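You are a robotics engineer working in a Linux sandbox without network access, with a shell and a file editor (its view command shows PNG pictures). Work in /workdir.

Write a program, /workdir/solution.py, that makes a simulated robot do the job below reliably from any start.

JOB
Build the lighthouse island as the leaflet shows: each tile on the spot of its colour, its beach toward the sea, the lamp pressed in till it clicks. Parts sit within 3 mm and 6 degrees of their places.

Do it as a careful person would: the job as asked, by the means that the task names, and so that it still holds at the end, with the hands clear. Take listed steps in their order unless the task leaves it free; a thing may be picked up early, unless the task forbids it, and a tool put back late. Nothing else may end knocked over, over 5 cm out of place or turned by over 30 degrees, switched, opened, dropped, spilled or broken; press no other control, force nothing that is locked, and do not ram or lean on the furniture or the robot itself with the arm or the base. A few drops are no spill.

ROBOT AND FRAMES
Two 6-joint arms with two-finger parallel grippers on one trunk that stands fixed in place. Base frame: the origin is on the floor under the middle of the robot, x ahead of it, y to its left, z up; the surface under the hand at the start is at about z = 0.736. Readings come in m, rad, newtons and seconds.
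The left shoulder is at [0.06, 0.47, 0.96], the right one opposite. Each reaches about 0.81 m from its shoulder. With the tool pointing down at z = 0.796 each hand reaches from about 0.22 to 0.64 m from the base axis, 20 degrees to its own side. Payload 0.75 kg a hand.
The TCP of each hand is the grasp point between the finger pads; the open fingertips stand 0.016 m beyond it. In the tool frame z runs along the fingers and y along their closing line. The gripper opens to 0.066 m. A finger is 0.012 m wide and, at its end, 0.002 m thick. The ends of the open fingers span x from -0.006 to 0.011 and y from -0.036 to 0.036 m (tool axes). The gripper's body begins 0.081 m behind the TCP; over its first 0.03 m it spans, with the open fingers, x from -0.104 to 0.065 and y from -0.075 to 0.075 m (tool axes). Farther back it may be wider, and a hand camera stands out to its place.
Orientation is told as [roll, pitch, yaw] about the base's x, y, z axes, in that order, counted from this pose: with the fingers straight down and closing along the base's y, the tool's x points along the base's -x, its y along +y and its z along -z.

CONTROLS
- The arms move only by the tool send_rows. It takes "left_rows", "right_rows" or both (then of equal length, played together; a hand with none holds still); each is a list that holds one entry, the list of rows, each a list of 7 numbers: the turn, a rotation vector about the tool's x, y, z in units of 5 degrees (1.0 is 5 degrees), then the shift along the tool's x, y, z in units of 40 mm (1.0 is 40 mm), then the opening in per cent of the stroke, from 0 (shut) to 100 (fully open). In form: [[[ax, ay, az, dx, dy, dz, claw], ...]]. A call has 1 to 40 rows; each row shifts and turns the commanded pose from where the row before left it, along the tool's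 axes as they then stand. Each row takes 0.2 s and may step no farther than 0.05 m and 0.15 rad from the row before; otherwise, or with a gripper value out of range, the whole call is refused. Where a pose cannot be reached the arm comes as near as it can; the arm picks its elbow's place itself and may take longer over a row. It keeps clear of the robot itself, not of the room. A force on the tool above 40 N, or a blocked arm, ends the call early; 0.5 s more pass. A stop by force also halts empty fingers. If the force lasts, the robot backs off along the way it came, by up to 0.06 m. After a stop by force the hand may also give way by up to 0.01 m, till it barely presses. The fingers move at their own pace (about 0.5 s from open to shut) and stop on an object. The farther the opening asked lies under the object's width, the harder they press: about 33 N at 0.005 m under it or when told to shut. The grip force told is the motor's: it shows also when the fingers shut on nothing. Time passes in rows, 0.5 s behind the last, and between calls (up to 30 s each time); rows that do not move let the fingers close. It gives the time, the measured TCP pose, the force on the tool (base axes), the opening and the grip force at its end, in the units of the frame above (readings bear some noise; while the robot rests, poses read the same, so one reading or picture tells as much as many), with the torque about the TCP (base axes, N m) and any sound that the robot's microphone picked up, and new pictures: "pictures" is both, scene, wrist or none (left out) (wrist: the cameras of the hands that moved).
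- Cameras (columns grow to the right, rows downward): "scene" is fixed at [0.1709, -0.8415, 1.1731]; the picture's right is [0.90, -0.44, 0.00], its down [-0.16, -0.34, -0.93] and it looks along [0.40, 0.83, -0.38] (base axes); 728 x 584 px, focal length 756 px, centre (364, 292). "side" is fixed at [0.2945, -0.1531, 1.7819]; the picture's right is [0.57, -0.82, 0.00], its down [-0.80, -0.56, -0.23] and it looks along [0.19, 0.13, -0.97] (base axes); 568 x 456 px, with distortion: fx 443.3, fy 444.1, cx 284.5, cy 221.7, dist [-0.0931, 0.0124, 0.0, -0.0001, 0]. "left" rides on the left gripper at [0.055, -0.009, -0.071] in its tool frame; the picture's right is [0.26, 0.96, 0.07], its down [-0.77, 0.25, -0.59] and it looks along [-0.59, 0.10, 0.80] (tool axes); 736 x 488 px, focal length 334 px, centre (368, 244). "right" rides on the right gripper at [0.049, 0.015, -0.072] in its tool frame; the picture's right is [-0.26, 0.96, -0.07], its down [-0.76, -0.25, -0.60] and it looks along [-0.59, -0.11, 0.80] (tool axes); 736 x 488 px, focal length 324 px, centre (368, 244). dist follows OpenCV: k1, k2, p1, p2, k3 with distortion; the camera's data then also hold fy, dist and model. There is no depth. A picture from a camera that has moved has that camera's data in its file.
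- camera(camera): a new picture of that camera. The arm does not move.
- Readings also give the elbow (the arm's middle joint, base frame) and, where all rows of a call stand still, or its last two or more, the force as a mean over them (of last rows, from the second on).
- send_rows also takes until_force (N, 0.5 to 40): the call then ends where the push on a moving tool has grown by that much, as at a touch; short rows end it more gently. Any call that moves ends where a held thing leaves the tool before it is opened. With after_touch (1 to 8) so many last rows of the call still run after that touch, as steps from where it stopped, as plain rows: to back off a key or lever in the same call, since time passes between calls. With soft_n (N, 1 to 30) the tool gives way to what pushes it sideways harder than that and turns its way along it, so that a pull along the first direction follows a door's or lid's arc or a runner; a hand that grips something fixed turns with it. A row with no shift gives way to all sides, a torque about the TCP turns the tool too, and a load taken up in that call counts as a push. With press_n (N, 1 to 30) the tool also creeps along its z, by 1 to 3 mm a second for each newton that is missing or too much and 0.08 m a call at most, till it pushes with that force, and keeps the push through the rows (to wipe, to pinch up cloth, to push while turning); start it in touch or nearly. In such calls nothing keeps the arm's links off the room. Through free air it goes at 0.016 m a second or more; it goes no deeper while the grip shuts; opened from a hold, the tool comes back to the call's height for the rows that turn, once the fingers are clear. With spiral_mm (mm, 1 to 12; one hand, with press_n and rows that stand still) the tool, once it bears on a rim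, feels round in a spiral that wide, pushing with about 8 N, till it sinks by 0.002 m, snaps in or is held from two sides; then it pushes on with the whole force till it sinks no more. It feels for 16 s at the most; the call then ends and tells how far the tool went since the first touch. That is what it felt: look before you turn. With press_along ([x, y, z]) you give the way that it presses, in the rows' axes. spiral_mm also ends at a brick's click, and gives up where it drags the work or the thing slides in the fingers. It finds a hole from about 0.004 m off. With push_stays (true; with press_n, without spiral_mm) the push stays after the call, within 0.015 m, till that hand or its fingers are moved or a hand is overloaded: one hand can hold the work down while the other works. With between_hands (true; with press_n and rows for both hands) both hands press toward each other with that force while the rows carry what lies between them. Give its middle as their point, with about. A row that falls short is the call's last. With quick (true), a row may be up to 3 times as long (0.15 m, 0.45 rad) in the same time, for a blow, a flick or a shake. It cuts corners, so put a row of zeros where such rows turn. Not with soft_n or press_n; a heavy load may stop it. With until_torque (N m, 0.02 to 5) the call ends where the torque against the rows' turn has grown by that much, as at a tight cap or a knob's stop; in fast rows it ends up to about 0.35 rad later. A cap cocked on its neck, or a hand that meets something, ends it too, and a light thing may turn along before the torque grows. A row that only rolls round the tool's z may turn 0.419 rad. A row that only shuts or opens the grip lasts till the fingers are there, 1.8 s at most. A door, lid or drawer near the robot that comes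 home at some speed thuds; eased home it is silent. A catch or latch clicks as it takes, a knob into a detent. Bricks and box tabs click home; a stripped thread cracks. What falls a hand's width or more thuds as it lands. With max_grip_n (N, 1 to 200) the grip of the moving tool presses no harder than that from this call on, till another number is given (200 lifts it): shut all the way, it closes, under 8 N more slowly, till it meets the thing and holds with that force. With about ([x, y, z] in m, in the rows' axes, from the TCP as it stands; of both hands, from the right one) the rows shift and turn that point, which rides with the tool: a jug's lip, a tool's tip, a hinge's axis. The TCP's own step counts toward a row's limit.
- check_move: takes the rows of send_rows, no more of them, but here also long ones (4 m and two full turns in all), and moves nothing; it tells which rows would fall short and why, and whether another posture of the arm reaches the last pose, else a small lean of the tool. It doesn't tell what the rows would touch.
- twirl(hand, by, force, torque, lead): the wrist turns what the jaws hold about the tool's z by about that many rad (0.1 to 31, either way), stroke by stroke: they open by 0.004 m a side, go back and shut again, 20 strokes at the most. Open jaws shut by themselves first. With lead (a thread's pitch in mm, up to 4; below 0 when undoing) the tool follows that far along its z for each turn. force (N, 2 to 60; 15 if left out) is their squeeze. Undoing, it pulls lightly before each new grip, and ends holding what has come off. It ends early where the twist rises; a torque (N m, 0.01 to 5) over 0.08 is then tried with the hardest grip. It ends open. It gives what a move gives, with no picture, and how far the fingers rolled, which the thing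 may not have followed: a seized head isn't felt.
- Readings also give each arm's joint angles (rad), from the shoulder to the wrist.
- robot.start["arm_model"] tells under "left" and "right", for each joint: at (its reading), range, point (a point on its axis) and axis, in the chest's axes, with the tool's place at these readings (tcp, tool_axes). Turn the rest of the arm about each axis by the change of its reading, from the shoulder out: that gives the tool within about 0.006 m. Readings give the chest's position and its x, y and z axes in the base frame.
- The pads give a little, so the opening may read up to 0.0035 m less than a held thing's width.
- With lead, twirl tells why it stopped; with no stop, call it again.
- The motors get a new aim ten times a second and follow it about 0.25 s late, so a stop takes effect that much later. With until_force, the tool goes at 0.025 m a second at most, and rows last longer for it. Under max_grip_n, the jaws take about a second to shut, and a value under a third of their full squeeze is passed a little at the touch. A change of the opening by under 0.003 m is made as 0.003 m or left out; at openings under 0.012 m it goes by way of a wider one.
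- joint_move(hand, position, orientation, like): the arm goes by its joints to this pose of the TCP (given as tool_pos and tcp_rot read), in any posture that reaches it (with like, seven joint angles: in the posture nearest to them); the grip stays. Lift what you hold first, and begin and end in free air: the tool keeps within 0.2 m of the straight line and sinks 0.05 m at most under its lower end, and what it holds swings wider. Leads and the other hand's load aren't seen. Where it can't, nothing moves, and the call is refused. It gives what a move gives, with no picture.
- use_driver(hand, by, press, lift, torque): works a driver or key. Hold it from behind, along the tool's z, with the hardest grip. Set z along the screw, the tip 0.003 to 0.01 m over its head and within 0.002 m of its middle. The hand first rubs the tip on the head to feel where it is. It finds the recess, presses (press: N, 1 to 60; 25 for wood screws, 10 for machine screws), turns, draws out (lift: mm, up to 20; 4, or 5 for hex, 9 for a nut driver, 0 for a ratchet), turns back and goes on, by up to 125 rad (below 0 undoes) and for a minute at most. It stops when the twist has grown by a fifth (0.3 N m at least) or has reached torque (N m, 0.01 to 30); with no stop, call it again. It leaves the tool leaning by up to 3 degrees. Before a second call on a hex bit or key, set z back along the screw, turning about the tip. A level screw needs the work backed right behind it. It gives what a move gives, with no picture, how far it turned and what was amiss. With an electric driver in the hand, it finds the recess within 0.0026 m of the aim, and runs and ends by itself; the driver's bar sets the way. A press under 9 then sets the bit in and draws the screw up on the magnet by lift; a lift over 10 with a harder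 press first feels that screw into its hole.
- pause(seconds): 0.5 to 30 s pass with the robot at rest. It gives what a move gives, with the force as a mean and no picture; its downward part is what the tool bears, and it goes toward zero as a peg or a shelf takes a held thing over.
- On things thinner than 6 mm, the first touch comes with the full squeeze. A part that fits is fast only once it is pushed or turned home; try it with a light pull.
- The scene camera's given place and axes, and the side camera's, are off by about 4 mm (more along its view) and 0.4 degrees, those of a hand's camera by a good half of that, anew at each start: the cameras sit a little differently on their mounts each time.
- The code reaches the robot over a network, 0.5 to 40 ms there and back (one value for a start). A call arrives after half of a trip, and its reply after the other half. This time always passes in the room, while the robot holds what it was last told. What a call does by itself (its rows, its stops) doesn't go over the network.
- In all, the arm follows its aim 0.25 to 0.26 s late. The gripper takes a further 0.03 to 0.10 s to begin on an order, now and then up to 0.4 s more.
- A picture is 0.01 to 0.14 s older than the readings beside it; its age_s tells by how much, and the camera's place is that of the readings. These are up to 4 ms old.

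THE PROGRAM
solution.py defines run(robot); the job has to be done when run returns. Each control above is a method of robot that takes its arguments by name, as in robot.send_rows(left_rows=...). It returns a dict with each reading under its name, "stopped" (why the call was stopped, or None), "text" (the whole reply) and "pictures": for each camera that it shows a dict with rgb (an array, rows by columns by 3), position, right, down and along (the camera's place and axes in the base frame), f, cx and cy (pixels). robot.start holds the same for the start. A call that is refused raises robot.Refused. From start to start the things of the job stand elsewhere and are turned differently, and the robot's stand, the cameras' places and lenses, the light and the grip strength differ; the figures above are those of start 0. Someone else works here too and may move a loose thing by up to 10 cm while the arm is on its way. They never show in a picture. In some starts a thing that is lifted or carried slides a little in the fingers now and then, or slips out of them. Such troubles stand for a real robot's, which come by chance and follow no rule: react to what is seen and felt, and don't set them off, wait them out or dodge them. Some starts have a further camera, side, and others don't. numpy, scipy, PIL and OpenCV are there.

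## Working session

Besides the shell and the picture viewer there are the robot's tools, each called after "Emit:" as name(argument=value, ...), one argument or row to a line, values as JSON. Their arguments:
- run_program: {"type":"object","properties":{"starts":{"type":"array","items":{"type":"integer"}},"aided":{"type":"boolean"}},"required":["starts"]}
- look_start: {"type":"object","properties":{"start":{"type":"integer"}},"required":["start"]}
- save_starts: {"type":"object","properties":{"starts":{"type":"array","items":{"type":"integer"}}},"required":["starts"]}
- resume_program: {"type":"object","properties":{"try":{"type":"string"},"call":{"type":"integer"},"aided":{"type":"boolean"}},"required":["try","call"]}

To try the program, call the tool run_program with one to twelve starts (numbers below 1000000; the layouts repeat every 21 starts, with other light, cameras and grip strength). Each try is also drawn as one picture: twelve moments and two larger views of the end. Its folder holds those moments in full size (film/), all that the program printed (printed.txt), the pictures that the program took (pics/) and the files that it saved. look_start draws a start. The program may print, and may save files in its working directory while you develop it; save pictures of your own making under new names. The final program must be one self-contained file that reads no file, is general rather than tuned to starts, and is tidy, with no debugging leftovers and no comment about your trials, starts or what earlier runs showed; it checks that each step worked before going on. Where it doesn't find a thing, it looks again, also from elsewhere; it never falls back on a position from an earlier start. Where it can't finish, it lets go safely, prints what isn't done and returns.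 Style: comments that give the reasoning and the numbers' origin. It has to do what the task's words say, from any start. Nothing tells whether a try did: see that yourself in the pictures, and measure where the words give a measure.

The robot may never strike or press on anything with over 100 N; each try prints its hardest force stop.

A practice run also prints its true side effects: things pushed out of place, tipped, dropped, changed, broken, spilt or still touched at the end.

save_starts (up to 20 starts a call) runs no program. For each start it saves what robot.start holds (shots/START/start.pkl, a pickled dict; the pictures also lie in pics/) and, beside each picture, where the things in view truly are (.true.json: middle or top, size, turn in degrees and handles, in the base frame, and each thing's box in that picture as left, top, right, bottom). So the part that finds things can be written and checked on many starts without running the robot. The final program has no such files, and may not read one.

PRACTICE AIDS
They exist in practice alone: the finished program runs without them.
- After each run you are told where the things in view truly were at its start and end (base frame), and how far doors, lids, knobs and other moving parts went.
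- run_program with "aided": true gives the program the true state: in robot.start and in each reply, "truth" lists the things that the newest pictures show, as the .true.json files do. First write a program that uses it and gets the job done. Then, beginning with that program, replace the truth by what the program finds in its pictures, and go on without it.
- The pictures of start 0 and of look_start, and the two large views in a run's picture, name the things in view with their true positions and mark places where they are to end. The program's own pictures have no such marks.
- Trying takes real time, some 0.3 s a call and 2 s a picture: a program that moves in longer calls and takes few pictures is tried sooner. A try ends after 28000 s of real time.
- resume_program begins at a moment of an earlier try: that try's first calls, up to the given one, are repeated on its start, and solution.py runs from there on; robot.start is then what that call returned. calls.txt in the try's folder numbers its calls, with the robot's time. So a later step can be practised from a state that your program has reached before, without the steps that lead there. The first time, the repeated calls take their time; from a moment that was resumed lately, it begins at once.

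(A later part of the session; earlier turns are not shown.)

```bash
cd /workdir && wc -l src/*.py && cat src/70_job.py
```

```text
  121 src/10_geometry.py
  182 src/20_models.py
  283 src/30_vision.py
  263 src/40_arm.py
  174 src/50_survey.py
  229 src/60_bench.py
  346 src/70_job.py
   47 src/x1.py
   70 src/x2.py
   19 src/x3.py
 1734 total
# ----------------------------------------------------------------------------- the job

TRAY_OF = {'left': ('rock', *SHORE, 'beacon', 'cottage'),
           'right': ('wide', 'red', 'slim', 'gallery', 'lamp', 'lantern', 'roof')}
HOVER = 0.045  # from this far over a grasp the camera sees the whole part past the fingers
PEEK = 0.012  # from this far over a seat's rim it sees both the held part and the seat
EMPTY = 0.005  # no part is that thin anywhere
LIGHTLY = 4.0  # newtons: enough to move the shoulder, too little to shift a part in the grip


class Builder:
    """Works with one arm at a time while the other waits out of the way."""

    def __init__(self, robot):
        self.robot = robot
        self.arms = {side: Arm(robot, side) for side in ('right', 'left')}
        self.arm = self.bench = None
        self.held = None  # the pose of the part in the hand, in the tool's frame

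    # -- getting about

    @staticmethod
    def parking(arm):
        return frame((0.36, 0.4 * arm.sign, TABLE + 0.28), DOWN)

    def use(self, arm):
        if self.arm not in (None, arm):
            self.travel(self.parking(self.arm))
        self.arm = arm

    def travel(self, goal, load=None):
        """Up, across and down, just so high that hand and load pass over everything."""
        arm, relief = self.arm, self.bench.relief(load)
        points = hand_points(arm.opening)
        if load:
            points = np.vstack([points, apply(self.held, self.bench.shapes[load].points[::4])])
        start = arm.tool
        for level in min(start[2, 3], goal[2, 3]) + np.arange(0, 0.3, 5 * MM):
            ends = [raised(pose, max(level - pose[2, 3], 0)) for pose in (start, goal)]
            if all(relief.gap(apply(tool, points) - 0.012 * UP) >= 0.012  # the arm sags under way
                   for tool in arm.between(*ends, np.linspace(0.03, 0.97, 40))):
                break
        arm.glide(*[end for end, pose in zip(ends, (start, goal)) if end[2, 3] > pose[2, 3]], goal)

    def look_round(self, centre, twist=0.0):
        pictures, relief = [], self.bench.relief()
        for view in views_round(self.arm, centre, twist):
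            while relief.gap(apply(view, hand_points(STROKE)) - 0.03 * UP) < 0.016:
                view = raised(view, 0.01)
            self.travel(view)
            self.arm.grip(STROKE)
            pictures.append(self.arm.look())
        return pictures

    # -- finding things

    def sight_board(self):
        """Pictures of the board from seven postures, each with the board's pose in it."""
        arm = self.arm
        for x, y, tilt in ((0.40, 0.12, 8), (0.33, 0.05, 0), (0.42, 0.2, 15)):
            arm.glide(frame((x, y * arm.sign, TABLE + 0.26), leaning(0, tilt * DEG)))
            picture = arm.look()
            board = find_board(picture)
            if board is not None:
                break
        else:
            raise Setback('the board is not to be seen')
        sightings = [(picture, board)]
        for view in telling_views(arm, board[:3, 3] if self.bench is None else self.bench.board[:3, 3]):
            arm.glide(view)
            picture = arm.look()
            sightings.append((picture, find_board(picture)))
        return [(picture, pose) for picture, pose in sightings if pose is not None]

    def survey(self):
        """The arm in use learns its errors, and finds its tray with the parts."""
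        arm, first = self.arm, self.bench is None
        sightings = self.sight_board()
        board = frame(sightings[0][1][:3, 3], rz(yaw_of(sightings[0][1]))) if first else self.bench.board
        seen = [(picture, inv(picture.pose) @ spun(pose, np.pi * (pose[:3, 0] @ board[:3, 0] < 0)))
                for picture, pose in sightings]
        board, scale = calibrate(arm, seen, board, 1.0 if first else self.bench.mm / MM, first)
        pictures = [picture for picture, _ in sightings]
        if first:
            self.bench = Bench(board, scale, read_spots(pictures, board, scale))
        bench, names = self.bench, TRAY_OF[arm.side]
        pictures += self.search(names, np.array([0.52, board[1, 3] + 0.3 * arm.sign, bench.table]))
        bench.trays.append(find_tray(pictures, np.array([bench.loose[name][:3, 3] for name in names]),
                                     (bench.shapes['board'], board)))

    def search(self, names, centre):
        """Finds parts round a point, if need be from further sides.  Returns the pictures."""
        pictures, centre = [], np.r_[centre[:2], self.bench.table]
        for twist in (0, 35 * DEG, -35 * DEG):
            pictures += self.look_round(centre, twist)
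            names = self.bench.find_parts(pictures[-4:], names, centre)
            if not names:
                return pictures
        raise Setback('not to be seen: ' + ', '.join(KINDS[name].label for name in names))

    def see_island(self, picture, others=()):
        if not self.bench.see_island(picture, others):
            raise BoardMoved('the board is not where it was')

    # -- drawing the board nearer

    def pull_board(self):
        """One pull of at most 0.15 m.  Tells whether the board is near enough."""
        bench = self.bench
        shift = bench.best_pull()
        if norm(shift) < 0.025:
            return True
        shift = shift if norm(shift) < 0.15 else 0.6 * shift
        (cost, grasp), arm = min(((bench.rib_grasp(arm, shift), arm) for arm in self.arms.values()),
                                 key=lambda choice: choice[0][0] + 0.5 * (choice[1] is not self.arm))
        if cost == np.inf:
            return True
        self.use(arm)
        arm.grip(SPARE + 3 * MM)
        self.travel(raised(bench.board @ grasp, HOVER))
        self.see_island(arm.look())
        goal = bench.board @ grasp
        arm.glide(goal, pace=2 * SLOW)
        self.settle(goal)
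        arm.grip(0)
        goal = frame(shift) @ arm.tool
        arm.glide(goal, pace=2 * SLOW)
        bench.board = frame(shift) @ bench.board
        self.let_go(SPARE, HOVER)
        self.see_island(arm.look())
        return False

    # -- handling a part

    def settle(self, goal):
        """Brings the open fingers to within about a millimetre of a pose."""
        self.arm.poise(goal, np.array([4 * MM, 0, 16 * MM]), (-1.5 * MM, 1.5 * MM), 1.3 * MM)

    def let_go(self, opening, rise):
        arm = self.arm
        arm.send([arm.eased()])  # else the arm's tension would fling a finger against the part
        arm.grip(opening)
        self.held = None
        arm.glide(raised(arm.tool, rise), pace=2 * SLOW)

    def pick(self, name):
        """Takes a loose part and lifts it clear.  Returns the plan for it."""
        arm, bench = self.arm, self.bench
        for _ in range(4):
            plan, expected = bench.plan(arm, name), bench.loose[name]
            if plan.cost == np.inf:
                raise Setback('the %s is out of reach' % KINDS[name].label)
            arm.grip(plan.width + SPARE)
            self.travel(raised(expected @ plan.grasp, HOVER))
            if bench.see_part(arm.look(), name, slack(4, 1, 0.3, 8)):
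                break
            self.search([name], expected[:3, 3])
        else:
            raise Setback('the %s is never where it seemed' % KINDS[name].label)
        arm.glide(bench.loose[name] @ plan.grasp, pace=2 * SLOW)
        bench.see_part(arm.look(), name, slack(1, 0.5, 0.3, 2))  # may fail in the hand's shadow
        self.settle(bench.loose[name] @ plan.grasp)
        arm.grip(0, max_grip_n=15 if name == 'lantern' else 200)  # gently with the glass
        if not -5 * MM < arm.opening - plan.width < 4 * MM:  # the pads give up to 3.5 mm
            raise Setback('the fingers did not close on the %s' % KINDS[name].label)
        self.held = inv(arm.tool) @ bench.loose[name]
        self.held[1, 3] -= apply(self.held, np.array(KINDS[name].nip) * bench.mm)[1]  # the fingers centre it
        return plan

    def check_hold(self, name):
        if self.arm.opening < EMPTY:
            raise Setback('the %s has slipped out of the fingers' % KINDS[name].label)

    def see_held(self, picture, name):
        """Measures how the part sits; between the pads it can slide and swivel."""
        tool, view = self.arm.tool, copy(picture)
        view.free = np.ones_like(view.free)  # the mask would hide most of a small part
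        fingers = Shape(finger_mesh(self.arm.opening + 1.5 * MM)), tool
        axes = np.kron(np.eye(2), tool[:3, [2, 0, 1]])
        turns = [angle * DEG * axis for angle in (-7, 7, -15, 15) for axis in (tool[:3, 1], UP)]
        motion, quality = track(view, [(self.bench.shapes[name], tool @ self.held)],
                                [fingers, *self.bench.all_but(name)], axes @ slack(1.5, 0.5, 1.5, 3) @ axes.T,
                                flat_grid(10 * MM, MM) @ axes[:3, :3].T, turns)
        if quality > 0.25:  # in deep shadow the earlier measurement has to do
            self.held = inv(tool) @ motion @ tool @ self.held

    def set_down(self, name, pose):
        """Stands the held part on a level place."""
        arm = self.arm
        self.travel(raised(pose @ inv(self.held), PEEK), name)
        self.see_held(arm.look(), name)
        arm.glide(pose @ inv(self.held), pace=SLOW)
        self.press_home()
        self.bench.loose[name] = frame((arm.tool @ self.held)[:3, 3], pose[:3, :3])
        self.let_go(arm.opening + SPARE, HOVER)

    def press_home(self):
        """Bears down lightly till the held part sinks no more."""
        for _ in range(5):
            before = self.arm.tool[2, 3]
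            self.arm.press(self.held[:3, 3], LIGHTLY)
            if before - self.arm.tool[2, 3] < 0.8 * MM:
                return

    def line_up(self, name, plan, astray=0.0):
        """Sets the held part onto the mouth of its seat.  Returns the tool's pose at the seat."""
        arm, bench = self.arm, self.bench
        self.check_hold(name)
        picture = arm.look()
        self.see_held(picture, name)
        self.see_island(picture, [(bench.shapes[name], arm.tool @ self.held)])
        goal = frame(astray) @ spun(bench.seat(name), plan.spin) @ inv(self.held)
        mouth, foot = raised(goal, KINDS[name].depth * bench.mm), self.held[:3, 3]
        arm.glide(arm.over(mouth, foot, 3.5 * MM), pace=SLOW)
        arm.poise(mouth, foot, (MM, 6 * MM), 0.6 * MM)
        arm.sink(foot, arm.miss(mouth, foot)[1] + 3 * MM)
        return goal

    def wiggle(self, level):
        """Leans on the part from all sides in turn, as its chamfers are too rough to slide by
        themselves.  Tells whether the tool has sunk to a level."""
        arm, home = self.arm, self.arm.joints
        for i in range(8):
            if arm.tool[2, 3] < level:
                break
            arm.press(self.held[:3, 3], LIGHTLY, min(i, 3.5) * heading(home[0] + (i - 1) * 144 * DEG), home)
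        return arm.tool[2, 3] < level

    def insert(self, name, plan):
        """Brings the held part all the way into its seat."""
        arm, depth = self.arm, KINDS[name].depth * self.bench.mm
        for attempt in range(6):
            # Should the pictures mislead, later tries feel round the place that they show.
            goal = self.line_up(name, plan, (attempt > 1) * 1.3 * MM * heading(attempt * 144 * DEG))
            if self.wiggle(goal[2, 3] + depth - 2.7 * MM):  # the chamfers end 2 mm down
                arm.glide(goal, pace=SLOW)
                self.press_home()
                if self.wiggle(goal[2, 3] + 3 * MM):
                    return
            arm.glide(raised(goal, depth + PEEK), pace=SLOW)
        raise Setback('the %s does not go in' % KINDS[name].label)

    def click_lamp(self):
        """Presses harder and harder, to a little over the 25 N that a push fit may take."""
        arm = self.arm
        start = arm.tool
        for newtons in range(6, 34, 3):
            if not arm.clicked:
                arm.press(self.held[:3, 3], newtons, home=arm.joints_for(raised(start, arm.tool[2, 3] - start[2, 3])))

    def place(self, name):
        """Fetches a part and sets it in.  Tells whether it sits in its seat."""
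        bench = self.bench
        self.use(self.arms['left' if name in TRAY_OF['left'] else 'right'])
        arm = self.arm
        plan = self.pick(name)
        arm.clicked = False
        arm.glide(raised(arm.tool, 0.018), pace=2 * SLOW)
        self.check_hold(name)
        if plan.stopover is not None:
            self.set_down(name, spun(plan.stopover, plan.spin))
            return False
        rim = 22 if name == 'lantern' else KINDS[name].depth  # the glass goes over the lamp
        self.travel(raised(spun(bench.seat(name), plan.spin) @ inv(self.held), rim * bench.mm + PEEK), name)
        if name == 'lamp':  # its socket grips at once: lifting it again would lift the gallery
            self.line_up(name, plan)
            self.click_lamp()
        else:
            self.insert(name, plan)
        bench.loose[name] = arm.tool @ self.held
        self.let_go(plan.width + 0.8 * SPARE, 0.035)
        return self.check_seat(name, arm.look())

    def check_seat(self, name, picture):
        bench = self.bench
        self.see_island(picture, bench.things([name]))
        if not bench.see_part(picture, name, slack(2, 2, 3, 4)):
            raise Setback('the %s is not where it was let go' % KINDS[name].label)
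        seat, middle = bench.seat(name), bench.shapes[name].middle * UP
        off = inv(seat) @ bench.loose[name]
        gap, sight = apply(off, middle) - middle, unit(middle - apply(inv(seat), picture.eye))
        gap -= 0.6 * (gap @ sight) * sight  # one picture tells little about distance
        turned = 0 if name == 'lantern' or not KINDS[name].period else wrap(yaw_of(off), KINDS[name].period * DEG)
        if norm(gap) > 2.5 * MM or max(tilt_of(off), abs(turned)) > 5.5 * DEG:
            return False
        bench.built[name] = inv(bench.board) @ seat @ frame(gap * (0.5, 0.5, 0), rz(yaw_of(off)))
        del bench.loose[name]
        return True

    # -- the whole

    def recover(self, trouble, name):
        """Gets the hand empty and clear after a setback."""
        arm, bench = self.arm, self.bench
        print('setback:', trouble)
        if bench is None:
            return
        arm.send([], rest=3)
        if self.held is not None and arm.opening < EMPTY:
            self.held = None
            self.search([name], arm.tool[:3, 3])
        if self.held is not None:
            arm.glide(raised(arm.tool, 0.02), pace=2 * SLOW)
            spot = bench.free_spot(arm, bench.relief(name))
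            pose = frame(spot, rz(yaw_of(arm.tool @ self.held)))
            self.travel(raised(pose @ inv(self.held), PEEK), name)
            arm.glide(pose @ inv(self.held), pace=SLOW)
            self.press_home()
            bench.loose[name] = pose
        self.let_go(arm.opening + SPARE, HOVER)
        if isinstance(trouble, BoardMoved):
            bench.find_island(self.look_round(bench.board[:3, 3]))

    def persist(self, action, name=None):
        """Repeats an action till it tells that it is done."""
        for _ in range(8):
            try:
                if action(name) if name else action():
                    return
            except (Setback, self.robot.Refused) as trouble:
                self.recover(trouble, name)
        raise Setback('eight tries were not enough')

    def build(self):
        for arm in self.arms.values():
            arm.jump(self.parking(arm))
        for arm in self.arms.values():
            self.use(arm)
            self.survey()
        self.persist(self.pull_board)
        for step in STEPS:
            for _ in step:
                # The easiest first: that makes room in the tray for those that need a stopover.
                name = min((name for name in step if name not in self.bench.built),
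                           key=lambda name: len(step) > 1 and self.bench.plan(self.arms['left'], name, False).cost)
                self.persist(self.place, name)
        self.use(None)


def run(robot):
    builder = Builder(robot)
    try:
        builder.build()
        print('The island is built.')
    except (Setback, robot.Refused) as trouble:
        print('Stopped:', trouble)
```

```bash
cd /workdir && cat src/60_bench.py
```

```text
# ------------------------------------------------------------ what is where on the table

TRUNK = 0.165  # no point of a hand is let nearer to the robot than this x
SEEN = 0.22  # the likeness from which on a part counts as found
STILL_THERE = 0.33  # of a part's edges 0.4 to 0.8 show; where it is not, up to 0.2 seem to
TILTS = np.arange(0, 41, 5) * DEG

# The tool's pose in the part's frame, the part's width there, by how much the part is spun
# against its seat, and where it is first to be set down for a new grip (or None).
Plan = namedtuple('Plan', 'cost grasp width spin stopover')


def grasp_at(point, azimuth, tilt):
    """The tool's pose with the middle of the fingertips' ends at a point.  A tilted hand
    takes it nearer the pads' lower edge, so that it stands across more of the pads."""
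    return frame(point, leaning(azimuth, tilt)) @ frame(-MM * np.array([3.8 + 6 * np.sin(tilt), 0, 15.8]))


class Relief:
    """A map of heights, for judging how near a hand comes to things."""

    STEP, CORNER, SIZE, LAYERS = 2 * MM, np.array([0.0, -0.8]), (800, 500), 8

    def __init__(self, table, trays, things):
        self.heights = np.full(self.SIZE, table, 'f4')
        square = np.array([(1, 1, 0), (1, -1, 0), (-1, -1, 0), (-1, 1, 0)])
        for pose, half in trays:
            # Other things stand beside the trays, the highest being a box.
            self.draw(apply(pose, square * 0.3 + (0, np.sign(pose[1, 3]) * (half + 0.325), 0)), table + 0.12)
            self.draw(apply(pose, square * (half + 4 * MM)), table + TRAY_RIM)
            self.draw(apply(pose, square * (half - 5 * MM)), table + TRAY_FLOOR)
        ground = self.heights.copy()
        triangles = np.vstack([apply(pose, shape.triangles) for shape, pose in things])
        for triangle in triangles[triangles[..., 2].max(1).argsort()]:
            self.draw(triangle, triangle[:, 2].max())
        self.heights = np.maximum(self.heights, ground)
        self.layers = np.dstack([
            cv2.dilate(self.heights, cv2.getStructuringElement(cv2.MORPH_ELLIPSE, (2 * n + 1,) * 2))
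            for n in range(self.LAYERS)])

    def cells(self, points):
        return np.rint((points[..., :2] - self.CORNER) / self.STEP).astype(np.int32)

    def draw(self, corners, height):
        cv2.fillConvexPoly(self.heights, self.cells(corners), float(height))

    def around(self, points):
        """The greatest heights within 0, 2, ... 14 mm of each point."""
        x, y = np.moveaxis(self.cells(points), -1, 0)
        return self.layers[y.clip(0, self.SIZE[0] - 1), x.clip(0, self.SIZE[1] - 1)]

    def gap(self, points):
        """How far the points are from anything beside them, up to 16 mm; 0 if one is inside."""
        return (self.around(points) < points[..., 2:]).sum(-1).min() * self.STEP


class Bench:
    """All that has been found out about the table, the board and the parts."""

    def __init__(self, board, scale, spots):
        self.board, self.table, self.mm, self.spots = board, board[2, 3], scale * MM, spots
        self.shapes = {name: Shape(kind.mesh, scale) for name, kind in KINDS.items()}
        self.shapes['board'] = Shape(board_mesh(spots), scale)
        self.trays = []
        self.loose = {}  # poses of the parts that lie about
        self.built = {'board': np.eye(4)}  # poses on the board

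    def pose(self, name):
        return self.board @ self.built[name] if name in self.built else self.loose[name]

    def things(self, names):
        return [(self.shapes[name], self.pose(name)) for name in names]

    def all_but(self, *names):
        return self.things(name for name in (*self.built, *self.loose) if name not in names)

    def relief(self, *without):
        return Relief(self.table, self.trays, self.all_but(*without))

    def seat(self, name):
        if name in SHORE:
            outward = CELL_ANGLES[self.spots.index(name)]
            return self.board @ frame((PITCH * heading(outward) + SEA_TOP * UP) * self.mm, rz(outward + np.pi / 2))
        return self.pose(KINDS[name].base) @ frame(np.array(KINDS[name].seat) * self.mm)

    # -- seeing

    def see_island(self, picture, others=()):
        """Fits the board with all that is built.  It may lean a little, as the arm errs."""
        self.board = frame((*self.board[:2, 3], self.table), rz(yaw_of(self.board)))
        motion, quality = track(picture, self.things(self.built), others, slack(4, 2, 0.3, 2),
                                flat_grid(12 * MM, MM))
        if quality > GOOD_BOARD:
            self.board = motion @ self.board
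        return quality > GOOD_BOARD

    def find_island(self, pictures):
        """Seeks the board up to 0.12 m and 45 degrees from where it was."""
        shape = self.shapes['board']
        poses = [spun(self.board, angle * DEG) for angle in range(-45, 46, 2)]
        known = self.board
        for self.board in scan(pictures, shape, poses, flat_grid(0.12, 3 * MM), 3):
            if any([self.see_island(picture) for picture in pictures]):
                return True
        self.board = known
        return False

    def see_part(self, picture, name, prior):
        """Fits a loose part near where it was; tells whether it is still there."""
        motion, quality = track(picture, self.things([name]), self.all_but(name), prior, flat_grid(10 * MM, MM))
        if quality > STILL_THERE:
            self.loose[name] = motion @ self.loose[name]
        return quality > STILL_THERE

    def find_parts(self, pictures, names, centre):
        """Seeks parts within 0.2 m of a point, on whatever is there to stand on."""
        shifts = flat_grid(0.2, 3 * MM)
        shifts[:, 2] = (self.relief(*self.loose).around(centre + shifts)[:, 0] - centre[2]
                        if len(self.trays) == 2 else TRAY_FLOOR)
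        found = []
        for name in names:
            shape, period = self.shapes[name], KINDS[name].period
            # A shore tile is first sought by its six sides, then turned all the way round.
            yaws = range(0, 60 if name in SHORE else period or 1, 15)
            for pose in scan(pictures, shape, [frame(centre, rz(yaw * DEG)) for yaw in yaws], shifts, 5):
                if name in SHORE:
                    pose, = scan(pictures, shape, [spun(pose, yaw * DEG) for yaw in range(0, 360, 12)],
                                 flat_grid(8 * MM, 2 * MM), 1)
                pose = fit(pictures, [(shape, pose)], [], slack(5, 1, 0.3, 10), (5, 3, 2))[0] @ pose
                found.append((likeness(pictures, (shape, pose), []), name, pose))
        taken = {}
        for score, name, pose in sorted(found, key=lambda candidate: -candidate[0]):
            if score > SEEN and name not in taken and all(
                    norm(pose[:2, 3] - other[:2, 3]) > 15 * MM for other in taken.values()):
                taken[name] = pose
        self.loose.update(taken)
        return [name for name in names if name not in taken]

    # -- planning

    @staticmethod
    def awkwardness(arm, tool, hand, relief):
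        """About 0 for an easy pose with room round the hand, 1 for a poor one, or infinite."""
        strain = arm.strain(tool)
        points = apply(tool, hand)
        if strain == np.inf or points[:, 0].min() < TRUNK:
            return np.inf
        gap = relief.gap(points + MM * UP)
        return strain + arm.strain(raised(tool, 0.07)) + (4 * np.exp(-gap / (3 * MM)) if gap else 20)

    def grasp_costs(self, arm, name, pose, relief):
        """The awkwardness of each grasp of a part at a pose, by azimuth and tilt."""
        kind, costs = KINDS[name], []
        for azimuth, width in kind.widths.items():
            hand = hand_points(min(width * self.mm + SPARE, STROKE))
            costs.append([self.awkwardness(arm, pose @ grasp_at(np.array(kind.nip) * self.mm, azimuth * DEG, tilt),
                                           hand, relief) for tilt in TILTS])
        # Under a broad part held upright, the hand's camera would see nothing of the tower.
        best_tilt = 25 * DEG if name in ('wide', 'red', 'slim', 'gallery', 'lantern', 'roof') else 10 * DEG
        return np.array(costs) + (TILTS - best_tilt) ** 2

    def join(self, name, start_costs, end_costs):
        """The best grasp that serves at both ends of a carry."""
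        kind = KINDS[name]
        azimuths = np.array(list(kind.widths))
        spins = azimuths - azimuths[:, None]
        totals = start_costs[:, None] + end_costs
        totals[spins % (kind.period or 1) != 0] = np.inf
        i, j, k = np.unravel_index(totals.argmin(), totals.shape)
        return Plan(totals.min(), grasp_at(np.array(kind.nip) * self.mm, azimuths[i] * DEG, TILTS[k]),
                    kind.widths[azimuths[i]] * self.mm, spins[i, j] * DEG, None)

    def free_spot(self, arm, relief):
        """A level place in easy reach, with room for a part and the fingers."""
        spots = flat_grid(0.15, 0.01) + (0.4, 0.28 * arm.sign, 0)
        heights = relief.around(spots[:, None] + flat_grid(0.036, 0.012))
        spots[:, 2] = heights.min((1, 2))
        uneven = np.ptp(heights, axis=(1, 2)) > MM
        return spots[(uneven + norm(spots[:, :2] - (0.44, 0.26 * arm.sign), axis=1)).argmin()]

    def plan(self, arm, name, stopovers=True):
        """How to bring a part to its seat.  Far out the hand must lean, and then it can't
        turn much: such a part is set down nearer by, partly turned, and gripped anew."""
        relief = self.relief(name)
        start, end = (self.grasp_costs(arm, name, pose, relief) for pose in (self.loose[name], self.seat(name)))
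        best, detour = self.join(name, start, end), 1.0
        if stopovers and best.cost > start.min() + end.min() + detour:
            spot = self.free_spot(arm, relief)
            for yaw in range(0, KINDS[name].period or 1, 30):
                stopover = frame(spot, rz(yaw * DEG))
                there = self.grasp_costs(arm, name, stopover, relief)
                first = self.join(name, start, there)
                cost = first.cost + self.join(name, there, end).cost + detour
                if cost < best.cost:
                    best = first._replace(cost=cost, stopover=stopover)
        return best

    def best_pull(self):
        """The shift that brings the board near the robot without running it into a tray."""
        corners = np.array(SEA_HALF + (0,)) * self.mm * [(1, 1, 0), (1, -1, 0), (-1, -1, 0), (-1, 1, 0)]
        outline = apply(self.board, np.linspace(corners, np.roll(corners, 1, 0), 40).reshape(-1, 3))

        def rub(shift):
            points = outline + np.linspace(0, 1, 25)[:, None, None] * shift
            return max(half + 8 * MM - abs(apply(inv(pose), points)[..., :2]).max(2).min()
                       for pose, half in self.trays)

        # The table begins at x = 0.17.  The left hand has the outer cells to reach, the right
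        # hand only the middle, so a little to the left is best.
        furthest, at_first = min(0.19 - outline[:, 0].min(), 0), max(rub(np.zeros(3)), 0)
        shifts = [np.array([x, y, 0]) for x in np.linspace(furthest, 0, 15) for y in np.arange(-30, 31) * 4 * MM]
        return min(shifts, key=lambda shift: shift[0] + 0.5 * abs(self.board[1, 3] + shift[1] - 0.03)
                   + 8 * max(rub(shift) - at_first, 0))

    def rib_grasp(self, arm, shift):
        """A pinch on a rib ahead of the board's middle, behind which the board trails straight."""
        relief, hand, choices = self.relief(), hand_points(SPARE + 3 * MM), [(np.inf, None)]
        empty = Relief(self.table, self.trays, self.things(self.loose))
        for cell, side, along in product(CELL_ANGLES, CELL_ANGLES, (-7, 0, 7)):
            point = (PITCH * heading(cell) + rz(side) @ (PITCH / 2, along, 0)) * self.mm
            askew = norm(shortest_turn(self.board[:3, :3] @ point, shift))
            for facing, tilt in product((-1, 1), TILTS if askew < 20 * DEG else ()):
                grasp = grasp_at(point + (SEA_TOP + 1.5) * self.mm * UP, side + facing * np.pi / 2, tilt)
                cost = (self.awkwardness(arm, raised(self.board @ grasp, 8 * MM), hand, relief)
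                        + self.awkwardness(arm, frame(shift) @ self.board @ grasp, hand, empty))
                choices.append((cost + 5 * askew + tilt ** 2 - 5 * norm(point), grasp))
        return min(choices, key=lambda choice: choice[0])
```

```bash
cd /workdir && cat src/10_geometry.py src/20_models.py
```

```text
"""Builds the lighthouse island of the leaflet with two soft arms.

The arms' readings are degrees off and their joints stick, while the parts fit to a
millimetre.  So every part has a small 3-D model that is laid over the edges in the hand
cameras' pictures, and a held part and its seat are measured in one and the same picture.

1. Each arm learns its own errors by looking at the board, and finds the parts in its tray.
2. The board is drawn nearer, to where both hands can work on it from above.
3. The parts are set in the leaflet's order, and each is checked before the next is fetched.

Lengths are in metres and angles in radians, except in the models (mm and degrees).
"""
from collections import namedtuple
from copy import copy
from functools import cached_property
from itertools import product

import cv2
import numpy as np
from numpy.linalg import inv, norm
from scipy.optimize import least_squares, linear_sum_assignment
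from scipy.spatial.transform import Rotation

MM = 0.001
DEG = np.pi / 180
UP = np.array([0.0, 0.0, 1.0])
DOWN = np.diag([-1.0, 1.0, -1.0])  # the tool's axes at roll = pitch = yaw = 0


class Setback(Exception):
    """A step did not work out; it may be tried again after a new look."""


class BoardMoved(Setback):
    """The board has to be sought anew."""


# ---------------------------------------------------------------------------- geometry

def rx(a):
    c, s = np.cos(a), np.sin(a)
    return np.array([[1, 0, 0], [0, c, -s], [0, s, c]])


def ry(a):
    c, s = np.cos(a), np.sin(a)
    return np.array([[c, 0, s], [0, 1, 0], [-s, 0, c]])


def rz(a):
    c, s = np.cos(a), np.sin(a)
    return np.array([[c, -s, 0], [s, c, 0], [0, 0, 1]])


def turn(vector):
    return Rotation.from_rotvec(vector).as_matrix()


def frame(at=(0, 0, 0), axes=None):
    """A pose as a 4 x 4 matrix."""
    pose = np.eye(4)
    pose[:3, 3] = at
    if axes is not None:
        pose[:3, :3] = axes
    return pose


def about(pivot, axes, shift=0.0):
    """The motion that turns about a point and then shifts."""
    return frame(pivot - axes @ pivot + shift, axes)


def raised(pose, height):
    return frame(UP * height) @ pose


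def spun(pose, angle):
    """The pose turned about its own z axis."""
    return pose @ frame(axes=rz(angle))


def apply(pose, points):
    return points @ pose[:3, :3].T + pose[:3, 3]


def unit(vectors):
    return vectors / (norm(vectors, axis=-1, keepdims=True) + 1e-12)


def heading(angle):
    return np.array([np.cos(angle), np.sin(angle), 0.0])


def bearing(vector):
    return np.arctan2(vector[1], vector[0])


def wrap(angle, period=2 * np.pi):
    return (angle + period / 2) % period - period / 2


def yaw_of(pose):
    return np.arctan2(pose[1, 0] - pose[0, 1], pose[0, 0] + pose[1, 1])


def tilt_of(pose):
    return np.arccos(np.clip(pose[2, 2], -1, 1))


def shortest_turn(a, b):
    """The rotation vector that brings the direction a onto the direction b."""
    axis = np.cross(a, b)
    return unit(axis) * np.arctan2(norm(axis), a @ b)


def flat_grid(reach, step):
    """Level offsets that fill a square."""
    line = step * np.arange(-round(reach / step), round(reach / step) + 1)
    return np.stack(np.meshgrid(line, line, [0.0]), -1).reshape(-1, 3)


# ------------------------------------------------------------------------------ models
# A mesh is a list of (convex polygon, paint).  The sizes are those of the kit at its nominal
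# scale, measured in close-up pictures; the scale of the kit at hand is measured anew.

PAINT = {  # RGB of a face that looks up; mostly just the step from one paint to the next counts
    'wood': (213, 179, 127), 'sea': (87, 143, 175), 'rib': (190, 212, 217),
    'white': (240, 236, 226), 'rock': (94, 93, 95), 'forest': (101, 157, 89),
    'crag': (170, 171, 171), 'heath': (164, 123, 177), 'garden': (230, 160, 90),
    'harbour': (164, 123, 91), 'field': (235, 220, 105), 'sand': (239, 238, 222),
    'stone': (194, 186, 172), 'hay': (225, 184, 75), 'pine': (68, 105, 75),
    'slate': (135, 138, 144), 'red': (218, 84, 72), 'beacon': (85, 200, 120),
    'black': (80, 77, 75), 'brass': (205, 175, 100), 'lamp': (255, 225, 70),
    'glow': (255, 240, 90), 'frost': (169, 158, 132), 'glass': (169, 158, 132),
    'finger': (50, 48, 45)}
SIDE_LIGHT = np.array([0.62, 0.57, 0.52])  # upright faces get less light, tinted by the table
SHORE = ('forest', 'crag', 'heath', 'garden', 'harbour', 'field')
SEA_HALF, SEA_TOP, RIB_TOP, PITCH = (110, 105), 12.0, 18.9, 56.35
CELL_ANGLES = np.arange(30, 360, 60) * DEG
TILE_TOP = 14.0
INLAND = 4.0  # what stands on a shore tile is set back from the beach, which faces its -y
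# Cross-sections of a finger in the tool's frame: z, least x, greatest x, thickness.
FINGER = np.array([(-55, -20, 32, 30), (-32, -12, 28, 25), (-22, -8.9, 16.6, 17.1),
                   (15.8, -1.3, 8.8, 1.3)])


def lathe(profile, paint, sides=32, at=(0, 0)):
    """A profile of (radius, height), listed upward on the outside, turned round the z axis."""
    a = np.arange(sides + 1) * 2 * np.pi / sides
    swell = 1 if sides < 16 else 1 + (np.pi / sides) ** 2 / 3  # keeps a circle's mean radius
    rings = [np.c_[at[0] + swell * r * np.cos(a), at[1] + swell * r * np.sin(a), z + 0 * a]
             for r, z in profile]
    mesh = []
    for (r0, _), (r1, _), low, high in zip(profile, profile[1:], rings, rings[1:]):
        for i in range(sides):
            corners = np.array([low[i], low[i + 1], high[i + 1], high[i]])
            mesh.append((corners[[True, r0 > 0, r1 > 0, True]], paint))
    return mesh


def loft(rings, paint, caps=True):
    """A skin over rings of corners."""
    rings = np.array(rings, float)
    faces = [np.array([low[i - 1], low[i], high[i], high[i - 1]])
             for low, high in zip(rings, rings[1:]) for i in range(len(low))]
    return [(face, paint) for face in faces + ([rings[0][::-1], rings[-1]] if caps else [])]


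def block(x, y, bottom, top, paint, at_y=0.0):
    return loft([[(-x, at_y - y, z), (x, at_y - y, z), (x, at_y + y, z), (-x, at_y + y, z)]
                 for z in (bottom, top)], paint)


def copies(mesh, angles, at_y=0.0):
    return [(face @ rz(a * DEG).T + (0, at_y, 0), paint) for a in angles for face, paint in mesh]


def board_mesh(spots):
    """The sea with its honeycomb of ribs; spots names the paints in the six outer cells."""
    corner, rib = 1 / np.cos(30 * DEG), 1.4
    outer, inner = corner * PITCH / 2, corner * (PITCH / 2 - rib)
    mesh = block(*SEA_HALF, 0, SEA_TOP, 'sea')
    for paint, at in zip(['rock', *spots], [(0, 0)] + [PITCH * heading(a) for a in CELL_ANGLES]):
        mesh += lathe([(13.1, SEA_TOP + 0.1), (0, SEA_TOP + 0.1)], paint, 24, at)
        mesh += lathe([(15.15, SEA_TOP + 0.05), (0, SEA_TOP + 0.05)], 'white', 24, at)
        mesh += lathe([(outer, RIB_TOP), (inner, RIB_TOP), (inner, SEA_TOP)], 'rib', 6, at)
    coast = [(PITCH * heading(a) + outer * heading(a + b * DEG), rib * corner * heading(a + c * DEG))
             for a in CELL_ANGLES for b, c in ((-90, -30), (-30, -30), (30, 30))]
    return mesh + loft([[point + far * out + z * UP for point, out in coast]
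                        for far, z in ((1, SEA_TOP), (1, RIB_TOP), (0, RIB_TOP))], 'rib', False)


def slab(paint, bevel=0.0):
    edge = [(30 - bevel, 0), (30, bevel), (30, TILE_TOP - bevel), (30 - 1.15 * bevel, TILE_TOP)]
    return lathe([(0, 0), *(edge if bevel else edge[1:3]), (0, TILE_TOP)], paint, 6)


def shore_tile(paint, *features):
    wave = [(21.2 * t, 1.15 * np.sin(2 * np.pi * t) - 12.5) for t in np.linspace(1, -1, 17)]
    beach = np.array([(x, y, TILE_TOP + 0.3) for x, y in [(-14.45, -25), (14.45, -25), *wave]])
    return sum(features, slab(paint, 0.8) + [(beach, 'sand')])


def inland(profile, paint, sides=24):
    return lathe(profile, paint, sides, (0, INLAND))


def peg(radius, foot):
    return lathe([(radius, foot), (radius, foot + 8), (radius - 1.5, foot + 9.5), (0, foot + 9.5)],
                 'stone')


def storey(paint, below, above, height, peg_radius):
    wall = lathe([(0, 0), (below, 0), (above, height), (peg_radius, height)], paint)
    return wall + peg(peg_radius, height)


def lantern_mesh():
    return (lathe([(15.4, 0), (15.4, 32)], 'glass') + lathe([(15.4, 32), (12.4, 32)], 'frost')
            + copies(block(0.6, 0.1, 0.5, 31.5, 'black', 15.5), range(30, 360, 60)))


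def finger_rings(opening, spare=0.0):
    """The corners of both fingers' cross-sections, in the tool's frame."""
    rings = np.array([[(x, y + opening / MM / 2, z + 0.6 * spare) for x, y in (
        (least - spare, -0.6 * spare), (most + spare, -0.6 * spare),
        (most + spare, thick + spare), (least - spare, thick + spare))]
        for z, least, most, thick in FINGER])
    return rings, rings[:, ::-1] * [1, -1, 1]


def finger_mesh(opening):
    return [face for rings in finger_rings(opening) for face in loft(rings, 'finger')]


def round_grip(width, step=10, first=0):
    return {azimuth: width for azimuth in range(first, 360, step)}


def box_grip(along_x, along_y):
    return {0: along_y, 90: along_x, 180: along_y, 270: along_x}


# period: the turn after which the part looks the same (0: round).
# nip: where the fingertips end on it.  widths: its width between the fingers, by the way in
# which the hand faces.  base, seat: what it goes on, and where.  depth: how far it slides in.
Kind = namedtuple('Kind', 'label mesh period nip widths base seat depth')


def shore_kind(name, nip, widths, *features):
    return Kind(name + ' tile', shore_tile(name, *features), 360, (0, INLAND, nip), widths,
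                'board', None, RIB_TOP - SEA_TOP)


KINDS = {
    'rock': Kind('rock tile', slab('rock', 0.8) + peg(16, TILE_TOP), 60, (0, 0, 15.5),
                 round_grip(32), 'board', (0, 0, SEA_TOP), RIB_TOP - SEA_TOP),
    'forest': shore_kind('forest', 18, round_grip(21.3, 30, 15), inland(
        [(4, 14), (4, 18), (10.7, 18), (10.7, 28), (6.3, 34), (9, 34), (3.7, 42), (6, 42), (0, 52.4)],
        'pine', 12)),
    'crag': shore_kind('crag', 28.5, round_grip(19, 60),
                       inland([(11, 14), (11, 39.6), (0, 39.6)], 'slate', 6),
                       lathe([(5, 14), (5, 26.5), (0, 26.5)], 'slate', 6, (-13, 7)),
                       lathe([(5, 14), (5, 21.5), (0, 21.5)], 'slate', 6, (13, 7))),
    'heath': shore_kind('heath', 19, round_grip(22), inland([(11, 14), (11, 34), (7, 34)], 'stone'),
                        inland([(7, 34), (0, 20)], 'black'),
                        copies(block(2.4, 1.8, 34, 39, 'stone', 8.8), (-90, -18, 54, 126), INLAND)),
    'garden': shore_kind('garden', 16, box_grip(20, 12), block(9.9, 5.8, 14, 24.8, 'stone', INLAND)),
    'harbour': shore_kind('harbour', 16.5, round_grip(20),
                          inland([(10, 14), (10, 27), (5.6, 27), (4.4, 25.8)], 'stone'),
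                          inland([(4.4, 25.8), (0, 15)], 'black')),
    'field': shore_kind('field', 17, round_grip(21), inland(
        [(10.5, 14), (10.5, 28), (7.3, 34.3), (4.2, 37.2), (0, 39)], 'hay')),
    'beacon': Kind('beacon', lathe([(0, 0), (4, 0), (4, 13)], 'black', 16)
                   + lathe([(4, 13), (7, 13), (7, 30), (1, 40), (0, 40)], 'beacon', 16),
                   0, (0, 0, 17.5), round_grip(14), 'harbour', (0, INLAND, TILE_TOP), 13),
    'cottage': Kind('cottage', block(13.9, 10.2, 0, 22, 'white') + loft(
        [[(x, -10.5, 22), (x, 10.5, 22), (x, 0, 32)] for x in (-14.5, 14.5)], 'red'),
                    180, (0, 0, 9), box_grip(28, 20), 'garden', (0, INLAND, TILE_TOP), 11),
    'wide': Kind('wide storey', storey('white', 23, 20.5, 45, 14), 0, (0, 0, 24), round_grip(44),
                 'rock', (0, 0, TILE_TOP), 9.5),
    'red': Kind('red storey', storey('red', 20.5, 18, 42, 12), 0, (0, 0, 22), round_grip(39),
                'wide', (0, 0, 45), 9.5),
    'slim': Kind('slim storey', storey('white', 18, 16, 38, 10), 0, (0, 0, 20), round_grip(34),
                 'red', (0, 0, 42), 9.5),
    'gallery': Kind('gallery', lathe(
        [(0, 0), (16, 0), (16, 11), (25, 11), (25, 23), (22, 23), (22, 15), (0, 15)], 'black')
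                    + lathe([(11.2, 15), (11.2, 22), (8, 22), (6.8, 20.8), (6.8, 15)], 'brass'),
                    0, (0, 0, 10), round_grip(50), 'slim', (0, 0, 38), 9.5),
    'lamp': Kind('lamp', lathe([(0, 0), (4.5, 0), (6.5, 2.6), (6.5, 20.4)], 'lamp', 20)
                 + lathe([(6.5, 20.4), (3, 24), (0, 24)], 'glow', 20),
                 0, (0, 0, 12.5), round_grip(13), 'gallery', (0, 0, 13.6), 8.4),
    'lantern': Kind('lantern glass', lantern_mesh(), 60, (0, 0, 15), round_grip(31),
                    'gallery', (0, 0, 15), 7),
    'roof': Kind('roof', lathe([(0, 0), (11, 0), (11, 7), (19, 7), (19, 15), (2.4, 29.6)], 'red')
                 + lathe([(2.4, 29.6), (2.4, 33), (1, 35), (0, 35)], 'black', 16),
                 0, (0, 0, 5), round_grip(38), 'lantern', (0, 0, 25), 7)}

# The leaflet's steps 2 to 11; within a step the order is free.
STEPS = (('rock',), SHORE, ('beacon', 'cottage'), ('wide',), ('red',), ('slim',), ('gallery',),
         ('lamp',), ('lantern',), ('roof',))
```

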